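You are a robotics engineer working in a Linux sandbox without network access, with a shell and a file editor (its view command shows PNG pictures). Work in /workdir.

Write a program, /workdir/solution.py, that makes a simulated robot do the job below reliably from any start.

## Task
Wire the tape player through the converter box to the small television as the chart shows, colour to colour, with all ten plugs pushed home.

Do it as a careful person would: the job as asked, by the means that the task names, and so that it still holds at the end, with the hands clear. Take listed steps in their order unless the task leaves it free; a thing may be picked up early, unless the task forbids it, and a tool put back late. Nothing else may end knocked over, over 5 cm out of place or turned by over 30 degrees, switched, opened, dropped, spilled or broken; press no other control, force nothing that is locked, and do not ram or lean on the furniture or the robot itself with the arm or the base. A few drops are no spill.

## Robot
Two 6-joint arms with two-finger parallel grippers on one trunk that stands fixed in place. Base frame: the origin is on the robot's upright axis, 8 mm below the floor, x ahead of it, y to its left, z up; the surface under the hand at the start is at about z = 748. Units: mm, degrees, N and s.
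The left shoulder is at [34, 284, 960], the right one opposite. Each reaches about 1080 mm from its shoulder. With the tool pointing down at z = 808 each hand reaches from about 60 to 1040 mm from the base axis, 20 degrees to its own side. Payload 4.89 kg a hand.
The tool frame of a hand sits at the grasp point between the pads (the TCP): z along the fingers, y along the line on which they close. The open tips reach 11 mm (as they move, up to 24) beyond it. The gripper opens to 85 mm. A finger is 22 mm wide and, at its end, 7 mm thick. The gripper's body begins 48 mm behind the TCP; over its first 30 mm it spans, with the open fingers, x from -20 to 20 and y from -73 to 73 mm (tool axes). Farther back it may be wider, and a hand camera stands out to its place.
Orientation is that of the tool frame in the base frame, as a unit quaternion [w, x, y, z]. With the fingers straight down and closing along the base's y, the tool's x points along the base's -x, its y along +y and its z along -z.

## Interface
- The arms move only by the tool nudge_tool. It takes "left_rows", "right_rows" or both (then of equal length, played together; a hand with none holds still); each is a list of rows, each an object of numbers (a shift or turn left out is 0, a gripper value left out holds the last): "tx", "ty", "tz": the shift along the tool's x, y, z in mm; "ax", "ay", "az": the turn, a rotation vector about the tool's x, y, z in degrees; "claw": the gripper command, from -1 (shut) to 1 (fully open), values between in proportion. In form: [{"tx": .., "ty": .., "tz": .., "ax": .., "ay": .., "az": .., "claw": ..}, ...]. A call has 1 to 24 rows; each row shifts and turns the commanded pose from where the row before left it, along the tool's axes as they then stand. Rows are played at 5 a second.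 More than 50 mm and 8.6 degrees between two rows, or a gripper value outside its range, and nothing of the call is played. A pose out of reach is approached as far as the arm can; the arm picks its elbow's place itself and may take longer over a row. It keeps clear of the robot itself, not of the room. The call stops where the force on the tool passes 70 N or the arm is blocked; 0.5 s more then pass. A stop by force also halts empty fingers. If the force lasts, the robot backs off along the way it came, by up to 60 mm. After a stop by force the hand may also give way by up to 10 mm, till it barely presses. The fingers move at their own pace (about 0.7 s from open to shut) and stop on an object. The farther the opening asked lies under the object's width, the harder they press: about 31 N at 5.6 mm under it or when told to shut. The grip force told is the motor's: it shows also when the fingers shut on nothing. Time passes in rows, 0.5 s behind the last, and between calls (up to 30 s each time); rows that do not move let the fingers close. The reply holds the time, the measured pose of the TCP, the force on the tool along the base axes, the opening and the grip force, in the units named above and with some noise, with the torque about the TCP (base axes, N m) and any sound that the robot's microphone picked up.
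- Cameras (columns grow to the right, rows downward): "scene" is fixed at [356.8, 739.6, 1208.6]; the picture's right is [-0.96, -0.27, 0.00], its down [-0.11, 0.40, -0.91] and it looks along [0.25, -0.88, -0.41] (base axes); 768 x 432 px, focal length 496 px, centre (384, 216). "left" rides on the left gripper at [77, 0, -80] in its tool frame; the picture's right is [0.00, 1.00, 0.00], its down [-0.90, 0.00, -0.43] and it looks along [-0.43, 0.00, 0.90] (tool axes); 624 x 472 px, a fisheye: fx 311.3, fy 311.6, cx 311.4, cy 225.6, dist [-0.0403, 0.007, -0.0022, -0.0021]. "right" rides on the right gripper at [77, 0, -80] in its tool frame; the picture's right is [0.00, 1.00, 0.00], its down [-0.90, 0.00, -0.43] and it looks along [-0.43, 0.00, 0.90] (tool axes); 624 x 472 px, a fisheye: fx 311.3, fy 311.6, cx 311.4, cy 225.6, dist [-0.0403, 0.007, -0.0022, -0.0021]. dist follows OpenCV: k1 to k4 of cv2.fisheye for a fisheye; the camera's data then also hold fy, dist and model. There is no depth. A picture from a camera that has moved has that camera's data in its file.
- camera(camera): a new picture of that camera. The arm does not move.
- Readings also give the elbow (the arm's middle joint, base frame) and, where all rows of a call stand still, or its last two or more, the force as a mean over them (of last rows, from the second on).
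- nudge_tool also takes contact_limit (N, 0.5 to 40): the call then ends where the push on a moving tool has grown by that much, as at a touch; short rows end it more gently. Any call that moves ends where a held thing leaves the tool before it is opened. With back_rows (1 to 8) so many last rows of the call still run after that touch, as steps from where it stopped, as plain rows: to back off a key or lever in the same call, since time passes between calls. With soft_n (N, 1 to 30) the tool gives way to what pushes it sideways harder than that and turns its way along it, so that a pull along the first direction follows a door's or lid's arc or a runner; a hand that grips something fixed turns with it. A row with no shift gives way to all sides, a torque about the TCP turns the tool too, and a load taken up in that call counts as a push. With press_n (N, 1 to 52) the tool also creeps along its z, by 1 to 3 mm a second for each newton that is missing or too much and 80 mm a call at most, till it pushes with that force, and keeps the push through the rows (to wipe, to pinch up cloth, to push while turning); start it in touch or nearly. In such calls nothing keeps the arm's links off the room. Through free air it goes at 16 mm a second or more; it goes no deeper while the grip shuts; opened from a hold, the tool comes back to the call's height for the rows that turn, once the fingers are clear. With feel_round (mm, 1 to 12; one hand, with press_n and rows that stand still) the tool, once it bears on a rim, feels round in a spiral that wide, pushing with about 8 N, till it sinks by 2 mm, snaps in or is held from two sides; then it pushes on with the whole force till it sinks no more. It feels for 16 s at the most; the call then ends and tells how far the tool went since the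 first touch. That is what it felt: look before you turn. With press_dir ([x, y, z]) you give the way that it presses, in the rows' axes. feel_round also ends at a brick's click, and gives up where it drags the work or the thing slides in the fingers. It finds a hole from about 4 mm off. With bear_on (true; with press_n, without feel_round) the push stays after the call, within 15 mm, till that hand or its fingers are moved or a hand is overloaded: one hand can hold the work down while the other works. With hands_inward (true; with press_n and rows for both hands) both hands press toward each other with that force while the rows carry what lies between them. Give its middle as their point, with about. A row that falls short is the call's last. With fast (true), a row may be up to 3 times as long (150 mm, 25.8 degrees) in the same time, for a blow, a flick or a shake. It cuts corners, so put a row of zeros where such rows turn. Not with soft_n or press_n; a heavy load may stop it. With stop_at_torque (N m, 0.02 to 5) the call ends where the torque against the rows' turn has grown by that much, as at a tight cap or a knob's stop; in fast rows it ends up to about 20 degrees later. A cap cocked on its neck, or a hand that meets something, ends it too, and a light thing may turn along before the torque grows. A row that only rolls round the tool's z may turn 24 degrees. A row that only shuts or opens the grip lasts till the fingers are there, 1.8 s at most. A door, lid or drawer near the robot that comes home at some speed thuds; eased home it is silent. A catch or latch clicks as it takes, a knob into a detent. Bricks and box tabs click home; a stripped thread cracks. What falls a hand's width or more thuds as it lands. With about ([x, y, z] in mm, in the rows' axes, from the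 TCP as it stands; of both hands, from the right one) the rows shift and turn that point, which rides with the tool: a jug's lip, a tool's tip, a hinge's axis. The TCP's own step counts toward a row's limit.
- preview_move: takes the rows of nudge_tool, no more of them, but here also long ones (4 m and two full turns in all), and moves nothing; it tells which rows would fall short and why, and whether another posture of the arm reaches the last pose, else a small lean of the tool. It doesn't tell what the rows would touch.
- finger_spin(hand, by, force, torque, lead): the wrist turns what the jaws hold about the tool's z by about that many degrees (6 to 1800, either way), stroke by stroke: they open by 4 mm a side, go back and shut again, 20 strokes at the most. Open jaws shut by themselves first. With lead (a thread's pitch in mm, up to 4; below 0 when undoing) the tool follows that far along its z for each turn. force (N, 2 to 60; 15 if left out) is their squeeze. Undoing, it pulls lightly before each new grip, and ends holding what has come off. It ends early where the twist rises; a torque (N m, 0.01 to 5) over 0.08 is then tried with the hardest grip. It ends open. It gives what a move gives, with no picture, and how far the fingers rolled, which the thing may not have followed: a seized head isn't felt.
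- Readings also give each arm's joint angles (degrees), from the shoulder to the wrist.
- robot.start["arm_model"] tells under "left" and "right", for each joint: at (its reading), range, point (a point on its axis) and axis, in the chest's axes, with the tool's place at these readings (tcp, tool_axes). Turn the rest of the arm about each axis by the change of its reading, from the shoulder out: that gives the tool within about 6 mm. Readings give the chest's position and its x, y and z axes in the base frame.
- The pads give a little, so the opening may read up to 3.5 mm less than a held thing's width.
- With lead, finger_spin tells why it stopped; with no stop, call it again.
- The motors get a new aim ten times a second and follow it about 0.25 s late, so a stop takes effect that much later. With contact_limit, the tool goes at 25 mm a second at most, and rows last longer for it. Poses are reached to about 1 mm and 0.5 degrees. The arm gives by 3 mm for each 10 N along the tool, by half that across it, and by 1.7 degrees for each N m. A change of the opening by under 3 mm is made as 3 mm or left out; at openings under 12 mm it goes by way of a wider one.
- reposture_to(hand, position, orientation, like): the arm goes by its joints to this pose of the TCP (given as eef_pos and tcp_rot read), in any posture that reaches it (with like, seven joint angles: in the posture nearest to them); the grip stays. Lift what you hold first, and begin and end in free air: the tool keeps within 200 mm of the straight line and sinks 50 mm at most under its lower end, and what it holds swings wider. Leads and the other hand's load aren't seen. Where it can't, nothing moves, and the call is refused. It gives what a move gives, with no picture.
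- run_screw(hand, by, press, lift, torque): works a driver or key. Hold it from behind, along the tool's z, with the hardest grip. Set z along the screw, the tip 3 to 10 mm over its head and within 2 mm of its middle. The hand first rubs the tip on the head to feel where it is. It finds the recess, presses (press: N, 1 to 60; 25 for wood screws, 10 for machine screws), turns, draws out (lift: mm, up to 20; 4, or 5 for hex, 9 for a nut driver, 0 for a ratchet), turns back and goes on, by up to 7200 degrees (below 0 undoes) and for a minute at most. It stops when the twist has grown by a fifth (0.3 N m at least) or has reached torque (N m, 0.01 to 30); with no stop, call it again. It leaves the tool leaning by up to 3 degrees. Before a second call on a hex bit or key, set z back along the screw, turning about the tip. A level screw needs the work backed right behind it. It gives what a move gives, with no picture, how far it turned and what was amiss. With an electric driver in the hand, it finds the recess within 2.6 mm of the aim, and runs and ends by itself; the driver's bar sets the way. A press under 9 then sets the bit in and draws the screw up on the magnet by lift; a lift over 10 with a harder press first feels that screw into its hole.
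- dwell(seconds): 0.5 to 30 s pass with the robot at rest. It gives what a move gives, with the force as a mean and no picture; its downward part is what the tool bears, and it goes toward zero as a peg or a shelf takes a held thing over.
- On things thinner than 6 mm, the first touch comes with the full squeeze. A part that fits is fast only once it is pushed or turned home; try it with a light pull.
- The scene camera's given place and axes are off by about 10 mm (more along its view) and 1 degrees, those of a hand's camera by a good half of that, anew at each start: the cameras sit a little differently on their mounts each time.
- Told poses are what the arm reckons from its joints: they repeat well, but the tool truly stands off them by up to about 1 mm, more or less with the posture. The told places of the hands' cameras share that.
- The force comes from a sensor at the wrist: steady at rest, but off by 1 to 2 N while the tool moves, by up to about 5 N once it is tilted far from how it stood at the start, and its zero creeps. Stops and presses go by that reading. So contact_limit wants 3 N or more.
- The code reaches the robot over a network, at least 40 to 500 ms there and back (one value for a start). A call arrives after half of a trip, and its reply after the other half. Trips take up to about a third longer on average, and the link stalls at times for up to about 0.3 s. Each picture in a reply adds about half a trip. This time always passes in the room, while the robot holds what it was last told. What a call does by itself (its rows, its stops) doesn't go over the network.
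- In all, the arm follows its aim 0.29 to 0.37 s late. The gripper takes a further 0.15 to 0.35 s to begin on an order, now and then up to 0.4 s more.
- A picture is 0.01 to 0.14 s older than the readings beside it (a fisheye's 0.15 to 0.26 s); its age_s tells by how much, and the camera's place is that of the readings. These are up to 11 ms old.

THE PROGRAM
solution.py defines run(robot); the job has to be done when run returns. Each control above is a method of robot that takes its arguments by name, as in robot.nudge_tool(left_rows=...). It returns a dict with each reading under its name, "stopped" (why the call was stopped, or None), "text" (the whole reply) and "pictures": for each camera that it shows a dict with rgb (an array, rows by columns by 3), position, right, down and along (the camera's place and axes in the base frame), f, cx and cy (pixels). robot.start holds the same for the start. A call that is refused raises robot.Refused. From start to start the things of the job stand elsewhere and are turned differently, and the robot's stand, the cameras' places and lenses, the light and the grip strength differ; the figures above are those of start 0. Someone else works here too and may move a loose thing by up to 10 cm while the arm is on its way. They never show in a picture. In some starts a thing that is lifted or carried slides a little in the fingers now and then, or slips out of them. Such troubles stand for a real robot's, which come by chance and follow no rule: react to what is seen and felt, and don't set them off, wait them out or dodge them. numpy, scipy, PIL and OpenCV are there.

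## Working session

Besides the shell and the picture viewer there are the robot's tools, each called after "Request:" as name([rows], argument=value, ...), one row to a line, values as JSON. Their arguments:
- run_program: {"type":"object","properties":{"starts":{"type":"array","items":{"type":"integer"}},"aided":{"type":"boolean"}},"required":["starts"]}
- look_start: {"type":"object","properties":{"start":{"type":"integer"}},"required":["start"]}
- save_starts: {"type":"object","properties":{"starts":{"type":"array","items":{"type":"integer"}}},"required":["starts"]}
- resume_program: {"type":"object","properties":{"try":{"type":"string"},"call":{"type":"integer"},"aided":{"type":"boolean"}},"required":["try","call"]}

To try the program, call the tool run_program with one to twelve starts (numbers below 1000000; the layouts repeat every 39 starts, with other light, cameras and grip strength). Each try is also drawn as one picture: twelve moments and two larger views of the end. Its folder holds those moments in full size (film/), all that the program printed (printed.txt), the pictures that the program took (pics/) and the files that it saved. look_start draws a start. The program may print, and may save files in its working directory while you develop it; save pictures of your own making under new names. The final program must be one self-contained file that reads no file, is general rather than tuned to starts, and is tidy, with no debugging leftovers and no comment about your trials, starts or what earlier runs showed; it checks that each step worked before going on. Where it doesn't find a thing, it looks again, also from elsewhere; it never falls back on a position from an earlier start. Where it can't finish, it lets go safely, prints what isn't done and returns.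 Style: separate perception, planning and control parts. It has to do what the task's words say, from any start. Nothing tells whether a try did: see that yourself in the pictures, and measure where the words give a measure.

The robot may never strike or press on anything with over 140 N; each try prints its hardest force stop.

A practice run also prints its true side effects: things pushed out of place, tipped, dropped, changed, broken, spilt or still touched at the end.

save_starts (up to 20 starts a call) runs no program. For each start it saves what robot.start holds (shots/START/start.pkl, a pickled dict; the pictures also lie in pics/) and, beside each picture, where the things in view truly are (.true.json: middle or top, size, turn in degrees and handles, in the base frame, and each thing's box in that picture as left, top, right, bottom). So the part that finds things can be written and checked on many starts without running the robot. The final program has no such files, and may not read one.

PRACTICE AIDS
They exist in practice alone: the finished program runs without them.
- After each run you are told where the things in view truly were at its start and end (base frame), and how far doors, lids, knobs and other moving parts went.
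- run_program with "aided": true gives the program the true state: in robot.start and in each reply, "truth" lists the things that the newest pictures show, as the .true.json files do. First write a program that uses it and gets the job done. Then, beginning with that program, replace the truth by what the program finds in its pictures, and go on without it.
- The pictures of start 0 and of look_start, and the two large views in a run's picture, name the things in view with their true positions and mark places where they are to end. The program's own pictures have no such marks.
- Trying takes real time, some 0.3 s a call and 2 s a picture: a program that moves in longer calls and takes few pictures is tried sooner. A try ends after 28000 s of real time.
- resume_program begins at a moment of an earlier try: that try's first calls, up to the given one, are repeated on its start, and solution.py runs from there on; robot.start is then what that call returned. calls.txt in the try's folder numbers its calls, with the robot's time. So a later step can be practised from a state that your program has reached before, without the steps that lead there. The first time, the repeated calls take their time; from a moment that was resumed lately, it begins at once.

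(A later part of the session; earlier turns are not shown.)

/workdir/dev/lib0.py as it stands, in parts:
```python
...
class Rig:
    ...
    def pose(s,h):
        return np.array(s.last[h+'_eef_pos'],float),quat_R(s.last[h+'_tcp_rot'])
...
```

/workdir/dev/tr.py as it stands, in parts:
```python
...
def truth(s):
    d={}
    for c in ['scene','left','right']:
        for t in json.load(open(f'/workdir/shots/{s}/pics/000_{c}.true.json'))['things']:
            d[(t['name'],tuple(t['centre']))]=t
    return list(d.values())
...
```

View /workdir/dev/m.png

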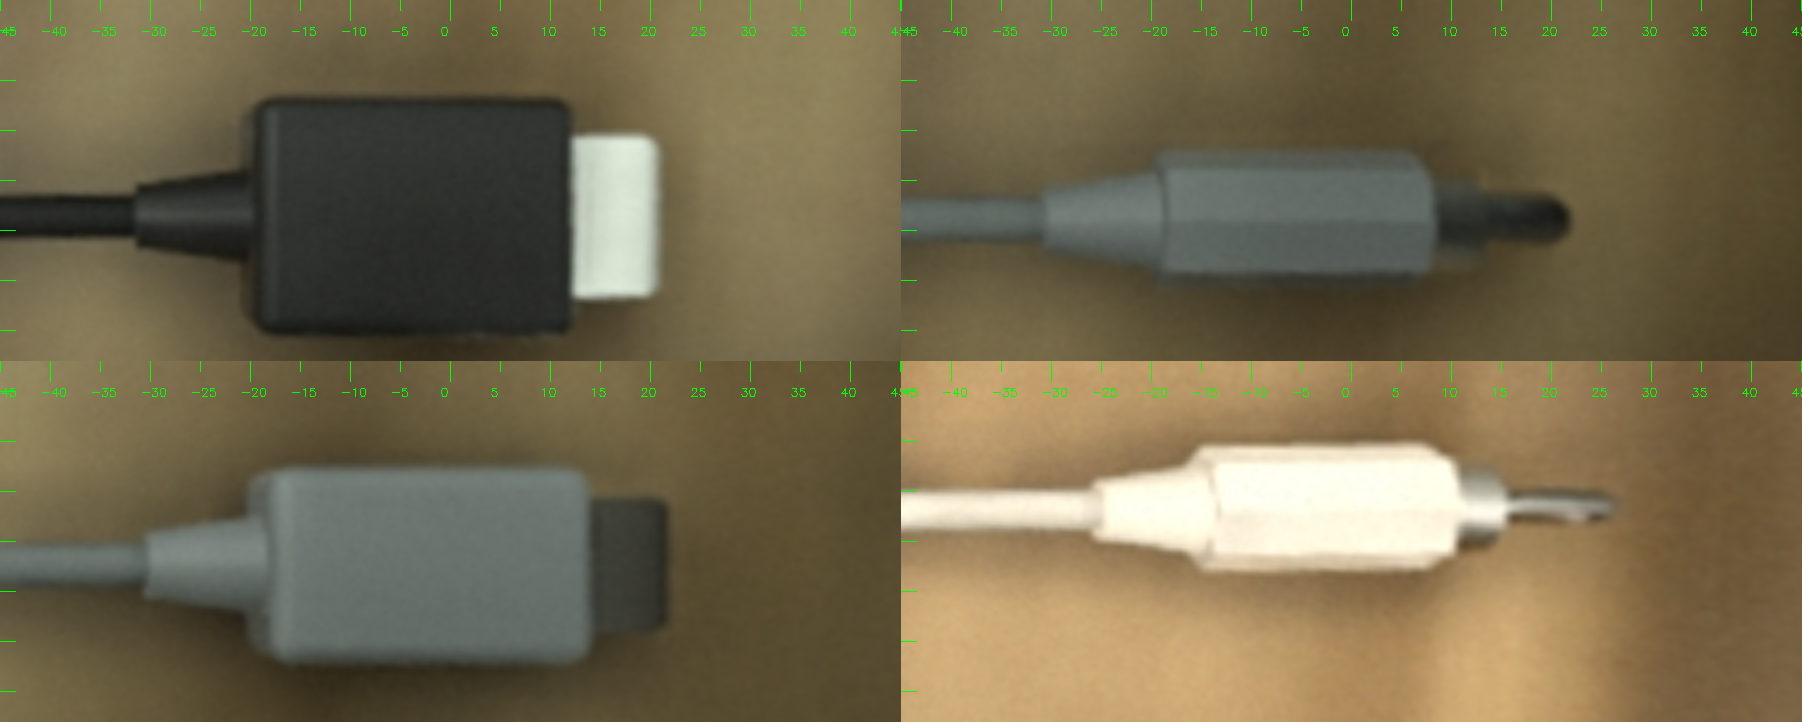

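```bash
cd /workdir; mkdir -p src; cat > src/a_geometry.py <<'E'
"""Wires the tape player through the converter box to the television."""
import itertools
from dataclasses import dataclass, field, replace

import cv2
import numpy as np
from scipy import ndimage
from scipy.optimize import least_squares
from scipy.spatial.transform import Rotation

# ============================================================ geometry

HANDS = ("left", "right")
UP = np.array([0.0, 0.0, 1.0])


def unit(v):
    return v / np.linalg.norm(v, axis=-1, keepdims=True)


def turn(rotvec):
    """Rotation matrix of a rotation vector in degrees."""
    return Rotation.from_rotvec(rotvec, degrees=True).as_matrix()


def rotvec(matrix):
    return Rotation.from_matrix(matrix).as_rotvec(degrees=True)


def heading(yaw, pitch=0.0, roll=0.0):
    """Axes whose x points along yaw, raised by pitch, and rolled about itself."""
    return Rotation.from_euler("ZYX", [yaw, -pitch, roll], degrees=True).as_matrix()


def yaw_of(v):
    return float(np.degrees(np.arctan2(v[1], v[0])))


def wrap(angle):
    return (angle + 180.0) % 360.0 - 180.0


def tool_axes(yaw, tilt, roll=0.0):
    """Fingers down and leaning forward by tilt along yaw, with the camera behind them."""
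    return heading(yaw, 0.0, roll) @ heading(0.0, tilt) @ np.diag([-1.0, 1.0, -1.0])


@dataclass(frozen=True, eq=False)
class Pose:
    p: np.ndarray
    R: np.ndarray

    def __matmul__(self, other):
        return Pose(self.at(other.p), self.R @ other.R)

    def inv(self):
        return Pose(-self.p @ self.R, self.R.T)

    def at(self, local):
        return np.asarray(local, float) @ self.R.T + self.p

    def local(self, points):
        return (np.asarray(points, float) - self.p) @ self.R

    def shifted(self, by):
        return Pose(self.p + by, self.R)

    def nudged(self, step):
        """Moved by a shift and a rotation vector in its own axes."""
        return self @ Pose(np.asarray(step[:3], float), turn(step[3:]))

    @property
    def yaw(self):
        return yaw_of(self.R[:, 0])


@dataclass(frozen=True, eq=False)
class View:
    """A picture of a hand's fisheye camera."""
    hand: str
    rgb: np.ndarray
    told: Pose      # the camera's pose as the robot reports it
    pose: Pose      # the same, corrected for the way it sits on its mount
    tool: Pose
    opening: float
    focal: np.ndarray
    centre: np.ndarray
    dist: np.ndarray

    def stretch(self, angle):
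        a = angle * angle
        return 1 + a * (self.dist[0] + a * (self.dist[1] + a * (self.dist[2] + a * self.dist[3])))

    def project(self, points):
        q = self.pose.local(points)
        radius = np.hypot(q[..., 0], q[..., 1]) + 1e-9
        angle = np.minimum(np.arctan2(radius, q[..., 2]), 1.4)
        return q[..., :2] * (angle * self.stretch(angle) / radius)[..., None] * self.focal + self.centre

    def rays(self, pixels):
        m = (np.asarray(pixels, float) - self.centre) / self.focal
        bent = np.linalg.norm(m, axis=-1, keepdims=True) + 1e-9
        angle = bent
        for _ in range(6):
            angle = bent / self.stretch(angle)
        return np.concatenate([m * np.sin(angle) / bent, np.cos(angle)], -1) @ self.pose.R.T

    def on_level(self, pixels, z):
        rays = self.rays(pixels)
        return self.pose.p + rays * (z - self.pose.p[2]) / np.minimum(rays[..., 2:], -1e-3)

    def sample(self, points, image=None):
        """The picture's values at a grid (rows, columns, 3) of points in space."""
        return lookup(self.rgb if image is None else image, self.project(points))


def lookup(image, pixels):
    return cv2.remap(image, pixels.astype(np.float32), None, cv2.INTER_LINEAR)

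E
cat > dev/trio.py <<'E'
def disc_blobs(view):
    red = cv2.GaussianBlur(view.rgb[..., 0].astype(np.float32), (0, 0), 0.8)
    found = {"red": [], "white": [], "yellow": []}
    for level in (55, 70, 90, 115, 150):
        contours, _ = cv2.findContours((red > level).astype(np.uint8), cv2.RETR_LIST, cv2.CHAIN_APPROX_NONE)
        for contour in contours:
            area = cv2.contourArea(contour)
            if not 25 < area < 2500:
                continue
            middle, (a, b), _ = cv2.fitEllipse(contour)
            if not 0.9 < area / (np.pi * a * b / 4 + 1e-6) < 1.1 or b > 3 * a:
                continue
            ring = middle + 0.7 * (contour - middle)
            r, g, bl = np.median(lookup(view.rgb, ring)[:, 0], axis=0) + 1.0
            if r < level:
                continue
            colour = "red" if g < 0.55 * r else "yellow" if bl < 0.55 * g else "white"
            if all(np.hypot(*(other - middle)) > 3 for other in found[colour]):
                found[colour].append(np.array(middle))
    return found

def find_trios(view):
    blobs = disc_blobs(view)
    out = {}
    for trio in itertools.product(blobs["red"], blobs["white"], blobs["yellow"]):
        rays = view.rays(trio)
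        if rays[:, 2].max() > -0.1: continue
        level = rays / -rays[:, 2:]
        red, white, yellow = view.pose.p + level * 80 / np.linalg.norm(level[0] - level[2])
        err = np.linalg.norm((red + yellow) / 2 - white)
        name, left = ("converter", red - yellow) if red[1] > yellow[1] else ("player", yellow - red)
        yaw = yaw_of(left) - 90
        if err < 5 and abs(yaw) < 35 and abs(white[2]-785)<50:
            if name not in out or err<out[name][0]: out[name] = (err, white, yaw)
    return out
E
cat > dev/t1.py <<'E'
exec(open('src/a_geometry.py').read());exec(open('dev/trio.py').read())
import pickle,sys
sys.path.insert(0,'dev'); from tr import truth
def mk(p,h):
    P=Pose(np.array(p['position']),np.array([p['right'],p['down'],p['along']]).T)
    return View(h,p['rgb'],P,P,P,85,np.array([p['f'],p['fy']]),np.array([p['cx'],p['cy']]),p['dist'])
sizes=set()
for s in range(39):
    st=pickle.load(open(f'shots/{s}/start.pkl','rb'))
    T=truth(s); sizes|={(t['name'],tuple(t['size'])) for t in T if 'size' in t}
    z=min(t['foot_top_z'][0] for t in T if 'size' in t)
    print(s,z,[(h[0],k[0],v[1].round().astype(int).tolist(),round(v[2])) for h in HANDS for k,v in find_trios(mk(st['pictures'][h],h)).items()])
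print(sorted(sizes))
for l in pickle.load(open('runs/003_start0/log.pkl','rb'))[:6]:
    print([(k[0],v[1].round().astype(int).tolist(),round(v[2])) for k,v in find_trios(mk(l[3]['pictures'][l[1]],'l')).items()])
E
python3 dev/t1.py
```

```text
0 748.0 [('l', 'p', [768, 176, 791], -4)]
1 743.0 [('l', 'c', [752, -16, 788], 2), ('l', 'p', [745, 177, 787], 2)]
2 746.0 []
3 748.0 [('l', 'p', [905, 109, 796], 0)]
4 739.0 [('l', 'p', [794, 180, 784], -5), ('l', 'c', [776, -8, 786], -6)]
5 739.0 [('l', 'p', [740, 212, 785], 7)]
6 731.0 [('l', 'p', [832, 134, 769], 0)]
7 734.0 [('l', 'c', [763, 93, 793], 2)]
8 741.0 [('l', 'c', [766, 70, 775], -1)]
9 733.0 [('l', 'p', [782, 103, 778], -3), ('l', 'c', [768, -76, 780], -4)]
10 749.0 []
11 742.0 [('l', 'p', [868, 191, 785], 2)]
12 736.0 [('l', 'p', [782, 162, 783], 5)]
13 748.0 [('l', 'p', [799, 261, 798], 1)]
14 732.0 [('l', 'p', [766, 129, 769], -3)]
15 732.0 [('l', 'p', [767, 259, 776], 12)]
16 737.0 [('l', 'p', [719, 323, 789], 7), ('r', 'c', [759, 139, 775], 5)]
17 731.0 [('l', 'p', [776, 183, 757], 1)]
18 729.0 [('l', 'c', [795, -8, 778], -5)]
19 733.0 [('l', 'p', [841, 291, 781], 5)]
20 733.0 [('l', 'p', [864, 208, 784], 7), ('r', 'c', [856, 12, 765], 2)]
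21 744.0 []
22 738.0 [('l', 'p', [852, 284, 777], 7)]
23 740.0 []
24 744.0 [('l', 'c', [864, -28, 786], -7), ('l', 'p', [895, 154, 793], -2)]
25 747.0 [('l', 'p', [873, 266, 791], 3), ('r', 'p', [865, 259, 788], 3)]
26 746.0 [('l', 'p', [846, 62, 795], -4)]
27 746.0 []
28 739.0 [('l', 'p', [771, 192, 778], -2)]
29 735.0 [('l', 'p', [863, 133, 780], -6)]
30 747.0 [('l', 'c', [850, 40, 786], -4)]
31 748.0 [('l', 'p', [756, 380, 784], 11)]
32 731.0 [('l', 'p', [794, 232, 782], 7), ('r', 'c', [763, 37, 778], 7)]
33 733.0 [('l', 'p', [834, 161, 770], -1)]
34 735.0 [('l', 'p', [808, 207, 788], -5), ('l', 'c', [789, 29, 791], -5)]
35 734.0 [('l', 'c', [804, 20, 786], 6), ('l', 'p', [782, 200, 789], 6)]
36 732.0 [('r', 'c', [776, 55, 791], 2)]
37 745.0 [('l', 'c', [908, 28, 770], 0), ('l', 'p', [895, 231, 796], 3)]
38 741.0 [('l', 'p', [839, 134, 781], 1)]
[('black picture plug', (21.0, 12.0, 47.0)), ('grey power plug', (12.0, 12.0, 48.0)), ('grey power plug', (17.0, 12.0, 47.0)), ('red audio plug', (12.0, 12.0, 52.0)), ('small television', (290.0, 140.0, 198.0)), ('white audio plug', (12.0, 12.0, 52.0)), ('yellow video plug', (12.0, 12.0, 52.0))]
[('p', [768, 175, 791], -4), ('c', [751, -10, 790], -4)]
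[('p', [768, 174, 791], -3), ('c', [749, -9, 792], -4)]
[('c', [750, -10, 790], -3), ('p', [769, 178, 788], -3)]
[('c', [741, -16, 790], -4), ('p', [762, 175, 787], -4)]
[]
[('c', [738, -17, 791], -4)]
```

```bash
cd /workdir; cat > dev/rig1.py <<'E'
import pickle, time
np.set_printoptions(precision=2,suppress=True,linewidth=200)
class Rig:
    def __init__(self, robot):
        self.robot = robot
        self.reply = robot.start
        self.aim = {h: self.pose(h) for h in HANDS}
        self.mount = {h: np.zeros(6) for h in HANDS}
        self.n=0
    def pose(self, hand):
        w, x, y, z = self.reply[hand + "_tcp_rot"]
        return Pose(np.array(self.reply[hand + "_eef_pos"], float), Rotation.from_quat([x, y, z, w]).as_matrix())
    def force(self,hand): return np.array(self.reply[hand+'_wrist_force'])
    def rows(self, start, way, step=45.0, swing=8.0):
        rows = []
        for goal in way:
            spin = rotvec(start.R.T @ goal.R)
            count = int(np.ceil(max(np.linalg.norm(goal.p - start.p) / step, np.linalg.norm(spin) / swing, 1e-6)))
            for i in range(count):
                shift = (goal.p - start.p) / count @ start.R @ turn(spin * i / count)
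                rows.append(dict(zip(("tx", "ty", "tz", "ax", "ay", "az"), map(float, (*shift, *spin / count)))))
            start = goal
        return rows
    def move(self, hand, *way, opening=None, step=45.0, rest=0, say=False, **options):
        rows = self.rows(self.aim[hand], way, step) + [{'tx':0} for _ in range(rest)]
        if opening is not None: rows[0]['claw']=opening/42.5-1
        for i in range(0,len(rows),24):
            self.reply=self.robot.nudge_tool(**{hand+'_rows':rows[i:i+24]},**options)
            if self.reply['stopped']: break
        if way: self.aim[hand]=way[-1]
        p=self.pose(hand)
        if say or self.reply['stopped']: print('  mv',hand,p.p,'err',p.p-self.aim[hand].p,rotvec(p.R@self.aim[hand].R.T),'F',self.force(hand),'w',self.reply[hand+'_grip_width'],self.reply[hand+'_grasp_force'],self.reply['stopped'],self.reply['time_s'],{k:v for k,v in self.reply.items() if k not in self.robot.start and 'joints allow' not in k})
        if self.reply['stopped'] or 'press_n' in options: self.aim[hand]=p
        return self.reply['stopped']
    def look(self, hand, tag=''):
        rep=self.robot.camera(camera=hand); p=rep['pictures'][hand]
        told=Pose(np.array(p['position'],float),Rotation.from_matrix(np.array([p['right'],p['down'],p['along']]).T).as_matrix())
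        v=View(hand,np.ascontiguousarray(p['rgb']),told,told.nudged(self.mount[hand]),self.pose(hand),self.reply[hand+'_grip_width'],np.array([p['f'],p['fy']]),np.array([p['cx'],p['cy']]),np.array(p['dist']))
        with open('views.pkl','ab') as f: pickle.dump(dict(tag=tag,hand=hand,rgb=v.rgb,told=(told.p,told.R),pose=(v.pose.p,v.pose.R),tool=(v.tool.p,v.tool.R),opening=v.opening,truth=rep.get('truth'),t=self.reply['time_s'],joints=self.reply[hand+'_joint angles']),f)
        self.truth=rep.get('truth')
        return v

CAMERA=np.array([77.,0,-80])
SHOULDER={'left':np.array([60.,420,960]),'right':np.array([60.,-420,960])}
def stretch(hand,tool):
    wrist=tool.at([0,0,-242])-SHOULDER[hand]
    side=-134.0 if hand=='left' else 127.0
    bearing=np.arctan2(wrist[1],wrist[0])-np.arcsin(side/np.hypot(*wrist[:2]))
    normal=np.array([-np.sin(bearing),np.cos(bearing),0])
    return np.linalg.norm(wrist-side*normal-100*unit(np.cross(tool.R[:,2],normal)))
def viewpoint(target,dist,yaw,tilt,roll=0,off=20):
    R=tool_axes(yaw,tilt,roll); a=np.radians(off)
    return Pose(target-R@(CAMERA+dist*np.array([-np.sin(a),0,np.cos(a)])),R)
PARK={'left':Pose(np.array([430.,480,1060]),tool_axes(0,0)),'right':Pose(np.array([430.,-440,1060]),tool_axes(0,0))}
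E
cat src/a_geometry.py dev/trio.py dev/rig1.py > solution.py; cat >> solution.py <<'E'
def run(robot):
    g=Rig(robot)
    tv=[t for t in robot.start['truth'] if 'telev' in t['name']]
    for hand,other,sg in (('left','right',1),('right','left',-1)):
        g.move(other,PARK[other])
        g.move(hand,Pose(np.array([590.,80 if sg>0 else -40,950]),tool_axes(0,28)),rest=2,say=True)
        v=g.look(hand,'survey'); tr=find_trios(v); print(tr)
        tv=tv or [t for t in g.truth if 'telev' in t['name']]
        if 'converter' in tr: _,c,yaw=tr['converter']
        F=Pose(c,heading(yaw)); mid=F.at([0,90 if sg>0 else 0,0])
        for t,d,a,tilt,roll in [(mid,230,0,10,0),(mid,230,35,25,0),(mid,210,0,40,25),(mid,210,0,40,-25),(mid,230,-35,25,0),(c,170,0,40,0),(F.at([0,185 if sg>0 else -110,0]),170,0,40,0)]:
            P=viewpoint(t,d,yaw+a,tilt,roll); print(round(stretch(hand,P)),end=' ')
            if stretch(hand,P)>805: continue
            g.move(hand,P,rest=2,say=True); v=g.look(hand,'cal'); print([(k[0],x[1],round(x[2],1)) for k,x in find_trios(v).items()])
        if sg<0:
            g.move(hand,viewpoint(F.at([0,-280,0]),290,yaw,30),rest=2); g.look(hand,'tvfar')
            tv=tv or [t for t in g.truth if 'telev' in t['name']]
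            T=Pose(np.array([*tv[0]['centre'][:2],c[2]]),heading(tv[0]['yaw']+90))
            for a in (-20,20):
                g.move(hand,viewpoint(T.at([-70,65,0]),175,T.yaw+a,38),rest=2); g.look(hand,'tv')
        for y in ((0,150,300) if sg>0 else (-100,-250,-380)):
            g.move(hand,Pose(F.at([-110,y,150]),tool_axes(yaw,0)),rest=2); g.look(hand,'top')
    print('cpu',time.process_time())
E
```

```text
(no output)
```

Request:
run_program(starts=[0,3,5,6,16,19,25,26,31,32,36,37], aided=true)

```text
start 0: the program ran to its end; ended at 65 s after 52 calls; force stops 0; side effects: none; picture: runs/004_start0/film.png
truly, at the start (base frame, mm): white audio lead middle [554.0, 274.0, 750.0]; white audio plug middle [674.0, 333.0, 754.0], turned -88.0 degrees; white audio plug middle [678.0, 223.0, 754.0], turned -88.0 degrees; yellow video lead middle [585.0, 147.0, 750.0]; yellow video plug middle [719.0, 158.0, 754.0], turned -110.0 degrees; yellow video plug middle [682.0, 55.0, 754.0], turned -110.0 degrees; red audio lead middle [574.0, -23.0, 750.0]; red audio plug middle [705.0, 5.0, 754.0], turned -102.0 degrees; red audio plug middle [682.0, -102.0, 754.0], turned -102.0 degrees; black picture lead middle [474.0, -80.0, 751.0]; black picture plug middle [591.0, -20.0, 754.0], turned -87.0 degrees; black picture plug middle [595.0, -130.0, 754.0], turned -88.0 degrees; grey power lead middle [504.0, -375.0, 750.0]; grey power plug middle [623.0, -317.0, 754.0], turned -89.0 degrees; grey power plug middle [625.0, -428.0, 754.0], turned -89.0 degrees; small television middle [789.0, -357.0, 847.0], turned -93.0 degrees
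truly, at the end (base frame, mm): white audio lead middle [554.0, 274.0, 750.0]; white audio plug middle [674.0, 333.0, 754.0], turned -88.0 degrees; white audio plug middle [678.0, 223.0, 754.0], turned -88.0 degrees; yellow video lead middle [585.0, 147.0, 750.0]; yellow video plug middle [719.0, 158.0, 754.0], turned -110.0 degrees; yellow video plug middle [682.0, 55.0, 754.0], turned -110.0 degrees; red audio lead middle [574.0, -23.0, 750.0]; red audio plug middle [705.0, 5.0, 754.0], turned -102.0 degrees; red audio plug middle [682.0, -102.0, 754.0], turned -102.0 degrees; black picture lead middle [474.0, -80.0, 751.0]; black picture plug middle [591.0, -20.0, 754.0], turned -87.0 degrees; black picture plug middle [595.0, -130.0, 754.0], turned -88.0 degrees; grey power lead middle [504.0, -375.0, 750.0]; grey power plug middle [623.0, -317.0, 754.0], turned -89.0 degrees; grey power plug middle [625.0, -428.0, 754.0], turned -89.0 degrees; small television middle [789.0, -357.0, 847.0], turned -93.0 degrees
[('c', array([749.93,  -9.64, 792.84]), -4.2), ('p', array([767.67, 172.59, 791.26]), -3.7)]
  mv right [589.4 -39.6 949.7] err [-0.6  0.4 -0.3] [ 0.   -0.02  0.  ] F [ 0.  -0.3 -0.1] w 85.2 0.0 None 33.9 {'left_mean force': [0.1, -0.1, 0.27], 'right_mean force': [0.44, 0.12, 0.1]}
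{'player': (np.float64(0.12360232828941167), array([759.37, 167.71, 788.16]), -3.9749115809665767), 'converter': (np.float64(0.05622543624218883), array([735.31, -20.66, 793.2 ]), -4.391680262698969)}
649   mv right [709.5 -18.9 926.7] err [-0.61 -0.17 -0.27] [0.04 0.   0.02] F [-0.6  0.2  0.6] w 85.2 0.0 None 35.9 {'left_mean force': [-0.01, 0.05, 0.3], 'right_mean force': [0.12, -0.04, 0.27]}
[('c', array([736.89, -18.3 , 799.12]), -4.7), ('p', array([757.31, 167.94, 795.12]), -4.5)]
536   mv right [684.1 -51.1 916.3] err [-0.4  -0.38  0.43] [ 0.17 -0.09 -0.18] F [ 0.2 -0.2  0.6] w 85.2 0.1 None 38.3 {'left_mean force': [-0.19, 0.16, 0.21], 'right_mean force': [0.08, -0.22, 0.6]}
[('c', array([740.69, -24.44, 794.17]), -4.5), ('p', array([762.63, 165.15, 789.37]), -4.4)]
448   mv right [660.5 -54.  878.1] err [-0.55  0.47  0.43] [ 0.37  0.02 -0.1 ] F [0.2 0.3 0.3] w 85.2 0.1 None 40.9 {'left_mean force': [-0.18, 0.03, 0.27], 'right_mean force': [0.09, 0.04, 0.66]}
[('c', array([735.04, -18.53, 789.68]), -4.0), ('p', array([759.91, 173.15, 784.92]), -3.4)]
600   mv right [666.9  24.3 878. ] err [-0.18  0.21  0.33] [-0.19 -0.06 -0.15] F [ 1.3  0.2 -0.2] w 85.2 0.0 None 43.7 {'left_mean force': [-0.14, 0.22, 0.05], 'right_mean force': [1.17, 0.04, -0.18]}
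[('p', array([758.56, 170.89, 790.21]), -4.1), ('c', array([733.94, -16.03, 793.67]), -4.9)]
655   mv right [689.4  16.4 915.8] err [-0.29 -0.41 -0.07] [ 0.08  0.18 -0.12] F [ 0.4 -0.4  0.6] w 85.2 0.0 None 46.3 {'left_mean force': [-0.18, 0.21, 0.07], 'right_mean force': [0.32, 0.07, 0.16]}
[('c', array([735.44,  -9.57, 795.95]), -5.2), ('p', array([756.51, 175.68, 794.24]), -4.7)]
543   mv right [698.5 -18.3 866.3] err [-0.1  -0.46 -0.11] [ 0.19 -0.18 -0.17] F [-0.3 -0.1  0.6] w 85.2 0.2 None 48.8 {'left_mean force': [-0.18, 0.24, 0.07], 'right_mean force': [-0.21, 0.19, 0.91]}
[('p', array([757.41, 170.54, 789.45]), -4.2), ('c', array([734.46, -17.09, 792.64]), -4.6)]
471   mv right [ 689.6 -127.6  866.8] err [-0.58 -0.08  0.39] [ 0.19 -0.18 -0.17] F [0.3 0.6 0.9] w 85.2 0.0 None 50.8 {'left_mean force': [-0.1, 0.17, 0.11], 'right_mean force': [-0.19, 0.07, 0.63]}
[('c', array([737.9 , -16.05, 790.09]), -4.3)]
cpu 1.17510539

start 3: the program ran to its end; ended at 62 s after 52 calls; force stops 0; side effects: none; picture: runs/004_start3/film.png
truly, at the start (base frame, mm): white audio lead middle [591.0, 110.0, 750.0]; white audio plug middle [705.0, 174.0, 756.0], turned -81.0 degrees; white audio plug middle [722.0, 66.0, 756.0], turned -90.0 degrees; yellow video lead middle [674.0, 34.0, 754.0]; yellow video plug middle [803.0, 107.0, 756.0], turned -80.0 degrees; yellow video plug middle [785.0, -3.0, 756.0], turned -76.0 degrees; red audio lead middle [671.0, -82.0, 753.0]; red audio plug middle [784.0, -39.0, 756.0], turned -100.0 degrees; red audio plug middle [800.0, -146.0, 756.0], turned -98.0 degrees; black picture lead middle [672.0, -92.0, 754.0]; black picture plug middle [811.0, -130.0, 755.0], turned -121.0 degrees; black picture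 plug middle [727.0, -187.0, 755.0], turned -112.0 degrees; grey power lead middle [561.0, -296.0, 751.0]; grey power plug middle [677.0, -234.0, 756.0], turned -86.0 degrees; grey power plug middle [684.0, -343.0, 755.0], turned -86.0 degrees; small television middle [909.0, -417.0, 848.0], turned -94.0 degrees
truly, at the end (base frame, mm): white audio lead middle [591.0, 110.0, 750.0]; white audio plug middle [705.0, 174.0, 756.0], turned -81.0 degrees; white audio plug middle [722.0, 66.0, 756.0], turned -90.0 degrees; yellow video lead middle [674.0, 34.0, 754.0]; yellow video plug middle [803.0, 107.0, 756.0], turned -80.0 degrees; yellow video plug middle [785.0, -3.0, 756.0], turned -76.0 degrees; red audio lead middle [671.0, -82.0, 753.0]; red audio plug middle [784.0, -39.0, 756.0], turned -100.0 degrees; red audio plug middle [800.0, -146.0, 756.0], turned -98.0 degrees; black picture lead middle [672.0, -92.0, 754.0]; black picture plug middle [811.0, -130.0, 755.0], turned -121.0 degrees; black picture plug middle [727.0, -187.0, 755.0], turned -112.0 degrees; grey power lead middle [561.0, -296.0, 751.0]; grey power plug middle [677.0, -234.0, 756.0], turned -86.0 degrees; grey power plug middle [684.0, -343.0, 755.0], turned -86.0 degrees; small television middle [909.0, -417.0, 848.0], turned -94.0 degrees
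n force': [-0.76, -0.52, -0.92], 'right_mean force': [0.47, 0.03, 1.0]}
[('p', array([903.54, 109.44, 795.64]), -0.0), ('c', array([868.4 , -71.21, 797.45]), -4.4)]
  mv right [590.4 -39.6 949.9] err [ 0.4  0.4 -0.1] [ 0.14  0.09 -0.08] F [ 2.1 -0.1  0. ] w 85.1 0.0 None 32.7 {'left_mean force': [-0.12, -0.14, -0.43], 'right_mean force': [2.57, 0.49, -0.1]}
{'converter': (np.float64(0.37256488268996163), array([877.79, -68.74, 789.41]), -4.685062384540316)}
746   mv right [853.2 -67.4 922.6] err [ 0.6  -0.72 -0.58] [ 0.2   0.23 -0.13] F [1.2 0.  0. ] w 85.1 0.1 None 35.1 {'left_mean force': [-0.04, -0.03, -0.01], 'right_mean force': [1.56, 0.04, 0.35]}
[('p', array([910.47, 112.45, 785.99]), -0.5), ('c', array([877.07, -69.92, 785.99]), -4.6)]
641   mv right [826.9 -98.7 912. ] err [ 0.07 -0.16 -0.08] [ 0.05  0.02 -0.04] F [ 2.  -0.6  0.6] w 85.1 0.0 None 37.3 {'left_mean force': [0.02, -0.13, -0.19], 'right_mean force': [1.69, -0.41, 0.68]}
[('p', array([912.  , 115.49, 787.13]), -0.6), ('c', array([878.06, -67.17, 787.  ]), -4.8)]
552   mv right [ 803.4 -102.4  874.4] err [ 0.04 -0.23  0.52] [ 0.24  0.09 -0.09] F [ 3.1 -0.6  0. ] w 85.1 0.0 None 39.8 {'left_mean force': [-0.03, -0.19, -0.16], 'right_mean force': [2.89, -0.67, 0.17]}
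[('c', array([880.06, -68.92, 787.6 ]), -4.3), ('p', array([914.26, 114.18, 786.88]), -0.3)]
675   mv right [809.9 -24.  873.6] err [ 0.11 -0.35 -0.28] [ 0.12 -0.07 -0.  ] F [ 2.8  0.9 -1.3] w 85.1 0.1 None 42.4 {'left_mean force': [-0.32, -0.4, -0.08], 'right_mean force': [3.03, 0.87, -1.27]}
[('p', array([912.63, 111.26, 788.83]), -0.3), ('c', array([878.74, -71.07, 789.46]), -4.2)]
737   mv right [832.4 -31.2 912.2] err [ 0.04 -0.16  0.12] [-0.02 -0.17  0.05] F [ 1.5  1.6 -1.2] w 85.1 0.0 None 44.9 {'left_mean force': [-0.34, -0.37, -0.1], 'right_mean force': [1.5, 1.61, -1.04]}
[('c', array([876.56, -72.1 , 787.86]), -4.5), ('p', array([911.27, 110.21, 785.9 ]), -0.2)]
635   mv right [841.4 -66.1 862.4] err [ 0.3  -0.36 -0.22] [-0.    0.08 -0.32] F [ 2.4  1.1 -1.2] w 85.1 0.1 None 47.1 {'left_mean force': [-0.33, -0.33, -0.2], 'right_mean force': [2.39, 0.96, -0.64]}
[('p', array([913.67, 113.57, 787.03]), -0.0), ('c', array([879.13, -69.93, 788.07]), -4.3)]
579   mv right [ 831.8 -175.5  862.4] err [-0.31 -0.13 -0.22] [ 0.06 -0.03 -0.17] F [ 2.3  0.6 -0.8] w 85.1 0.0 None 49.0 {'left_mean force': [-0.43, -0.04, -0.13], 'right_mean force': [2.28, 0.32, -0.59]}
[('c', array([879.24, -69.64, 786.45]), -4.3)]
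cpu 1.16829299

start 5: the program ran to its end; ended at 60 s after 52 calls; force stops 0; side effects: none; picture: runs/004_start5/film.png
truly, at the start (base frame, mm): white audio lead middle [540.0, 157.0, 744.0]; white audio plug middle [623.0, 262.0, 746.0], turned -66.0 degrees; white audio plug middle [674.0, 163.0, 746.0], turned -63.0 degrees; yellow video lead middle [529.0, 150.0, 744.0]; yellow video plug middle [647.0, 214.0, 746.0], turned -81.0 degrees; yellow video plug middle [654.0, 100.0, 746.0], turned -91.0 degrees; red audio lead middle [530.0, -14.0, 744.0]; red audio plug middle [599.0, 88.0, 746.0], turned -71.0 degrees; red audio plug middle [689.0, -46.0, 746.0], turned -87.0 degrees; black picture lead middle [549.0, -22.0, 743.0]; black picture plug middle [679.0, -1.0, 746.0], turned -106.0 degrees; black picture plug middle [649.0, -107.0, 746.0], turned -105.0 degrees; grey power lead middle [597.0, -285.0, 743.0]; grey power plug middle [726.0, -255.0, 746.0], turned -101.0 degrees; grey power plug middle [704.0, -363.0, 746.0], turned -101.0 degrees; small television middle [869.0, -316.0, 839.0], turned -86.0 degrees
truly, at the end (base frame, mm): white audio lead middle [540.0, 157.0, 744.0]; white audio plug middle [623.0, 262.0, 746.0], turned -66.0 degrees; white audio plug middle [674.0, 163.0, 746.0], turned -63.0 degrees; yellow video lead middle [529.0, 150.0, 744.0]; yellow video plug middle [647.0, 214.0, 746.0], turned -81.0 degrees; yellow video plug middle [654.0, 100.0, 746.0], turned -91.0 degrees; red audio lead middle [530.0, -14.0, 744.0]; red audio plug middle [599.0, 88.0, 746.0], turned -71.0 degrees; red audio plug middle [689.0, -46.0, 746.0], turned -87.0 degrees; black picture lead middle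 [549.0, -22.0, 743.0]; black picture plug middle [679.0, -1.0, 746.0], turned -106.0 degrees; black picture plug middle [649.0, -107.0, 746.0], turned -105.0 degrees; grey power lead middle [597.0, -285.0, 743.0]; grey power plug middle [726.0, -255.0, 746.0], turned -101.0 degrees; grey power plug middle [704.0, -363.0, 746.0], turned -101.0 degrees; small television middle [869.0, -316.0, 839.0], turned -86.0 degrees
8, -0.1]}
[('c', array([755.91,  37.66, 789.33]), 7.7), ('p', array([737.82, 212.97, 786.94]), 7.4)]
  mv right [590.2 -40.2 950. ] err [ 0.2 -0.2  0. ] [0.06 0.09 0.25] F [ 1.6  0.9 -1.6] w 85.3 0.0 None 31.7 {'left_mean force': [-0.23, 0.02, -0.65], 'right_mean force': [1.55, 1.25, -0.98]}
{'converter': (np.float64(0.13634022009214156), array([743.52,  41.07, 782.92]), 6.775931309963241), 'player': (np.float64(0.12644112576284733), array([721.33, 218.52, 783.83]), 6.686044091501415)}
680   mv right [718.7  38.1 917. ] err [0.29 0.02 0.31] [-0.   -0.23  0.01] F [ 1.3  0.7 -0.2] w 85.3 0.1 None 33.7 {'left_mean force': [-0.4, -0.06, -0.32], 'right_mean force': [0.98, 1.08, -0.48]}
[('c', array([744.16,  40.19, 785.22]), 6.9), ('p', array([722.74, 219.03, 785.33]), 6.9)]
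575   mv right [700.4   2.  906.1] err [0.91 0.27 0.51] [-0.19 -0.17 -0.06] F [ 0.3  1.3 -1.4] w 85.3 0.0 None 35.9 {'left_mean force': [-0.22, -0.16, -0.2], 'right_mean force': [0.3, 1.48, -1.24]}
[('c', array([741.37,  32.94, 783.33]), 7.0), ('p', array([722.7 , 219.51, 778.6 ]), 7.4)]
484   mv right [677.6  -6.1 867.7] err [0.39 0.38 0.3 ] [-0.06  0.04 -0.05] F [ 1.   1.8 -2.3] w 85.3 0.1 None 38.3 {'left_mean force': [-0.2, -0.19, -0.19], 'right_mean force': [0.8, 1.89, -1.93]}
[('c', array([743.81,  39.62, 784.54]), 7.2), ('p', array([722.94, 219.95, 783.87]), 7.1)]
608   mv right [667.8  71.9 867.8] err [-0.11  0.15  0.4 ] [ 0.12 -0.15  0.19] F [ 2.1  0.3 -1.9] w 85.3 0.1 None 40.9 {'left_mean force': [0.03, -0.32, -0.2], 'right_mean force': [2.24, 0.16, -1.41]}
[('p', array([722.29, 217.43, 777.65]), 6.9), ('c', array([743.48,  39.13, 777.45]), 6.8)]
670   mv right [691.5  68.9 905.6] err [ 0.   -0.09  0.01] [-0.09 -0.01 -0.26] F [ 1.2 -0.3 -0.4] w 85.3 0.0 None 43.3 {'left_mean force': [-0.01, -0.29, -0.22], 'right_mean force': [1.31, -0.17, -0.44]}
[('c', array([750.38,  44.62, 782.75]), 6.7), ('p', array([728.79, 223.75, 783.28]), 7.0)]
568   mv right [707.8  36.7 856.3] err [ 0.84 -0.02  0.17] [-0.    0.04 -0.06] F [ 1.5  1.7 -1.1] w 85.3 0.1 None 45.5 {'left_mean force': [0.09, -0.31, -0.36], 'right_mean force': [1.26, 1.24, -1.23]}
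[('p', array([722.38, 219.04, 780.78]), 7.0), ('c', array([743.85,  39.96, 781.04]), 7.1)]
512   mv right [720.1 -72.8 856.6] err [ 0.16 -0.29  0.47] [ 0.1   0.05 -0.03] F [ 1.9  1.4 -1.7] w 85.3 0.1 None 47.3 {'left_mean force': [0.37, 0.1, -0.32], 'right_mean force': [1.52, 0.98, -1.59]}
[('c', array([743.92,  39.86, 780.81]), 7.0)]
cpu 1.17008032

start 6: the program ran to its end; ended at 67 s after 52 calls; force stops 0; side effects: none; picture: runs/004_start6/film.png
truly, at the start (base frame, mm): white audio lead middle [572.0, 204.0, 735.0]; white audio plug middle [665.0, 303.0, 738.0], turned -65.0 degrees; white audio plug middle [703.0, 207.0, 738.0], turned -67.0 degrees; yellow video lead middle [578.0, 106.0, 736.0]; yellow video plug middle [703.0, 145.0, 738.0], turned -94.0 degrees; yellow video plug middle [696.0, 40.0, 738.0], turned -100.0 degrees; red audio lead middle [663.0, -14.0, 736.0]; red audio plug middle [771.0, 58.0, 738.0], turned -79.0 degrees; red audio plug middle [791.0, -50.0, 738.0], turned -79.0 degrees; black picture lead middle [604.0, -150.0, 735.0]; black picture plug middle [724.0, -95.0, 738.0], turned -90.0 degrees; black picture plug middle [724.0, -205.0, 738.0], turned -90.0 degrees; grey power lead middle [662.0, -360.0, 735.0]; grey power plug middle [759.0, -271.0, 738.0], turned -72.0 degrees; grey power plug middle [793.0, -375.0, 738.0], turned -72.0 degrees; small television middle [929.0, -397.0, 831.0], turned -87.0 degrees
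truly, at the end (base frame, mm): white audio lead middle [572.0, 204.0, 735.0]; white audio plug middle [665.0, 303.0, 738.0], turned -65.0 degrees; white audio plug middle [703.0, 207.0, 738.0], turned -67.0 degrees; yellow video lead middle [578.0, 106.0, 736.0]; yellow video plug middle [703.0, 145.0, 738.0], turned -94.0 degrees; yellow video plug middle [696.0, 40.0, 738.0], turned -100.0 degrees; red audio lead middle [663.0, -14.0, 736.0]; red audio plug middle [771.0, 58.0, 738.0], turned -79.0 degrees; red audio plug middle [791.0, -50.0, 738.0], turned -79.0 degrees; black picture lead middle [604.0, -150.0, 735.0]; black picture plug middle [724.0, -95.0, 738.0], turned -90.0 degrees; black picture plug middle [724.0, -205.0, 738.0], turned -90.0 degrees; grey power lead middle [662.0, -360.0, 735.0]; grey power plug middle [759.0, -271.0, 738.0], turned -72.0 degrees; grey power plug middle [793.0, -375.0, 738.0], turned -72.0 degrees; small television middle [929.0, -397.0, 831.0], turned -87.0 degrees
-47.78, 770.34]), -0.0), ('p', array([836.2 , 134.04, 772.02]), 0.1)]
  mv right [589.5 -40.4 950.4] err [-0.5 -0.4  0.4] [ 0.03 -0.13 -0.11] F [ 1.3 -1.4 -0.7] w 85.1 0.1 None 35.4 {'left_mean force': [0.37, -0.39, -0.11], 'right_mean force': [1.89, -1.18, -0.67]}
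{'player': (np.float64(0.17616178592446766), array([828.85, 137.18, 776.45]), -0.7774798411002166), 'converter': (np.float64(0.12683022811654693), array([833.35, -40.86, 772.18]), -0.44452074827265164)}
713   mv right [808.1 -40.3 905.5] err [ 0.03  0.37 -0.46] [-0.2   0.02  0.08] F [ 0.8 -1.  -0.3] w 85.1 0.1 None 37.8 {'left_mean force': [0.19, -0.51, 0.15], 'right_mean force': [1.21, -0.52, -0.15]}
[('c', array([831.73, -41.76, 773.25]), -0.1), ('p', array([831.19, 137.04, 775.09]), -0.2)]
610   mv right [784.4 -74.  894.8] err [-0.33  0.35 -0.05] [-0.44  0.08  0.02] F [ 2.6 -1.2 -0.5] w 85.1 0.1 None 40.3 {'left_mean force': [0.25, -0.11, 0.24], 'right_mean force': [2.18, -1.45, -0.47]}
[('c', array([830.1 , -43.73, 772.06]), -0.1), ('p', array([829.46, 135.54, 773.55]), 0.0)]
522   mv right [761.5 -78.9 856.7] err [-0.09  0.8   0.04] [ 0.07 -0.06  0.09] F [ 3.1 -3.4 -1.7] w 85.1 0.0 None 42.9 {'left_mean force': [0.13, -0.19, 0.23], 'right_mean force': [3.17, -3.43, -1.28]}
[('c', array([833.87, -39.91, 772.91]), -0.4), ('p', array([827.92, 133.82, 777.  ]), -0.9)]
641   mv right [761.7  -1.  856.8] err [-0.5  -0.08  0.14] [ 0.24 -0.02  0.28] F [ 0.3 -2.9 -0.9] w 85.1 0.1 None 45.8 {'left_mean force': [0.21, -0.11, 0.13], 'right_mean force': [0.43, -3.0, -0.86]}
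[('p', array([829.81, 135.09, 772.22]), -0.7), ('c', array([835.04, -42.93, 768.48]), -1.0)]
702   mv right [785.2  -6.7 894.7] err [-0.05 -0.07 -0.15] [-0.05  0.27 -0.02] F [-0.4 -1.2 -0.2] w 85.1 0.0 None 48.5 {'left_mean force': [0.17, -0.03, 0.12], 'right_mean force': [-0.54, -1.15, -0.13]}
[('c', array([837.35, -40.38, 770.74]), -0.2), ('p', array([835.95, 139.65, 772.72]), 0.1)]
604   mv right [796.1 -40.4 845.9] err [-0.43  0.18  0.51] [ 0.01 -0.13  0.08] F [ 1.7 -2.8 -1. ] w 85.1 0.1 None 50.9 {'left_mean force': [0.27, 0.39, 0.0], 'right_mean force': [1.6, -2.76, -0.79]}
[('p', array([829.64, 135.1 , 774.06]), -0.5), ('c', array([833.68, -41.01, 770.79]), -0.6)]
550   mv right [ 795.6 -150.3  845.4] err [-0.08  0.27  0.01] [-0.06 -0.13 -0.06] F [ 1.5 -3.2 -1.4] w 85.1 0.1 None 53.0 {'left_mean force': [0.2, -0.1, -0.03], 'right_mean force': [1.45, -3.41, -1.29]}
[('c', array([832.08, -42.17, 772.31]), -0.3)]
cpu 1.03191235

start 16: the program ran to its end; ended at 70 s after 52 calls; force stops 0; side effects: none; picture: runs/004_start16/film.png
truly, at the start (base frame, mm): white audio lead middle [508.0, 496.0, 741.0]; white audio plug middle [642.0, 492.0, 744.0], turned -116.0 degrees; white audio plug middle [594.0, 393.0, 744.0], turned -116.0 degrees; yellow video lead middle [454.0, 197.0, 739.0]; yellow video plug middle [587.0, 208.0, 744.0], turned -109.0 degrees; yellow video plug middle [551.0, 105.0, 744.0], turned -109.0 degrees; red audio lead middle [578.0, 81.0, 741.0]; red audio plug middle [671.0, 178.0, 744.0], turned -68.0 degrees; red audio plug middle [712.0, 76.0, 744.0], turned -68.0 degrees; black picture lead middle [537.0, -89.0, 741.0]; black picture plug middle [637.0, -3.0, 744.0], turned -74.0 degrees; black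 picture plug middle [667.0, -108.0, 744.0], turned -74.0 degrees; grey power lead middle [584.0, -225.0, 741.0]; grey power plug middle [710.0, -187.0, 744.0], turned -98.0 degrees; grey power plug middle [694.0, -296.0, 744.0], turned -98.0 degrees; small television middle [847.0, -210.0, 837.0], turned -87.0 degrees
truly, at the end (base frame, mm): white audio lead middle [508.0, 496.0, 741.0]; white audio plug middle [642.0, 492.0, 744.0], turned -116.0 degrees; white audio plug middle [594.0, 393.0, 744.0], turned -116.0 degrees; yellow video lead middle [454.0, 197.0, 739.0]; yellow video plug middle [587.0, 208.0, 744.0], turned -109.0 degrees; yellow video plug middle [551.0, 105.0, 744.0], turned -109.0 degrees; red audio lead middle [578.0, 81.0, 741.0]; red audio plug middle [671.0, 178.0, 744.0], turned -68.0 degrees; red audio plug middle [712.0, 76.0, 744.0], turned -68.0 degrees; black picture lead middle [537.0, -89.0, 741.0]; black picture plug middle [637.0, -3.0, 744.0], turned -74.0 degrees; black picture plug middle [667.0, -108.0, 744.0], turned -74.0 degrees; grey power lead middle [584.0, -225.0, 741.0]; grey power plug middle [710.0, -187.0, 744.0], turned -98.0 degrees; grey power plug middle [694.0, -296.0, 744.0], turned -98.0 degrees; small television middle [847.0, -210.0, 837.0], turned -87.0 degrees
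t_mean force': [0.39, -0.15, 0.11]}
[('c', array([745.47, 142.98, 784.09]), 5.0), ('p', array([714.85, 324.28, 784.44]), 6.5)]
  mv right [589.5 -39.6 949.7] err [-0.5  0.4 -0.3] [0.08 0.12 0.14] F [1.1 0.3 0.4] w 85.2 0.1 None 36.9 {'left_mean force': [0.07, -0.55, -0.15], 'right_mean force': [1.77, 1.23, 0.92]}
{'converter': (np.float64(0.1240276820019149), array([760.03, 140.6 , 776.42]), 4.418354060851712), 'player': (np.float64(0.27700001471730407), array([729.08, 320.66, 778.98]), 5.682354547307995)}
754   mv right [734.5 138.5 909.9] err [-0.33 -0.16 -0.29] [-0.04  0.13 -0.05] F [ 0.8 -0.4  0.1] w 85.2 0.0 None 39.7 {'left_mean force': [-0.05, -0.34, -0.02], 'right_mean force': [0.74, 0.29, 0.41]}
[('c', array([757.  , 142.6 , 775.76]), 4.6), ('p', array([727.92, 326.05, 774.75]), 6.2)]
644   mv right [713.9 103.1 899. ] err [-0.52 -0.01 -0.09] [ 0.12 -0.23 -0.15] F [0.8 0.5 0.9] w 85.2 0.0 None 42.3 {'left_mean force': [-0.02, -0.16, -0.01], 'right_mean force': [0.45, 0.27, 1.24]}
[('c', array([759.98, 143.94, 775.53]), 4.7), ('p', array([730.47, 327.43, 774.85]), 6.1)]
562   mv right [690.9  95.9 860.8] err [-0.92  0.08 -0.1 ] [0.21 0.1  0.05] F [0.9 0.4 1.6] w 85.2 0.0 None 45.0 {'left_mean force': [-0.03, -0.21, -0.03], 'right_mean force': [0.76, 0.38, 1.9]}
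[('c', array([758.87, 144.34, 775.65]), 4.6), ('p', array([726.15, 322.57, 778.69]), 5.5)]
705   mv right [685.5 174.3 860.8] err [-0.26 -0.07 -0.1 ] [0.01 0.08 0.07] F [2.1 0.8 0.2] w 85.2 0.1 None 47.9 {'left_mean force': [0.03, -0.28, -0.01], 'right_mean force': [1.97, 0.71, 0.07]}
[('c', array([759.78, 141.27, 777.8 ]), 3.6), ('p', array([727.86, 321.69, 780.68]), 5.3)]
758   mv right [708.8 170.2 898.6] err [-0.41 -0.44 -0.49] [ 0.05  0.08 -0.05] F [1.5 0.2 0. ] w 85.2 0.0 None 50.7 {'left_mean force': [0.07, -0.22, -0.02], 'right_mean force': [1.09, 0.46, -0.08]}
[('c', array([756.74, 142.21, 775.32]), 4.1), ('p', array([726.62, 324.95, 777.11]), 5.9)]
653   mv right [723.  138.2 849.8] err [-0.33  0.43  0.17] [-0.11 -0.14 -0.07] F [1.5 0.9 1.3] w 85.2 0.0 None 53.2 {'left_mean force': [0.07, -0.2, -0.03], 'right_mean force': [1.4, 0.84, 1.5]}
[('c', array([758.73, 143.36, 776.79]), 4.0), ('p', array([726.68, 321.28, 779.92]), 5.3)]
585   mv right [730.7  28.1 849.4] err [-1.1   0.01 -0.23] [-0.12 -0.03 -0.07] F [1.1 1.5 0.9] w 85.2 0.1 None 55.4 {'left_mean force': [0.25, -0.11, 0.0], 'right_mean force': [1.08, 0.94, 1.04]}
[('c', array([759.45, 142.1 , 778.31]), 4.1)]
cpu 1.24494908

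start 19: the program ran to its end; ended at 71 s after 52 calls; force stops 0; side effects: none; picture: runs/004_start19/film.png
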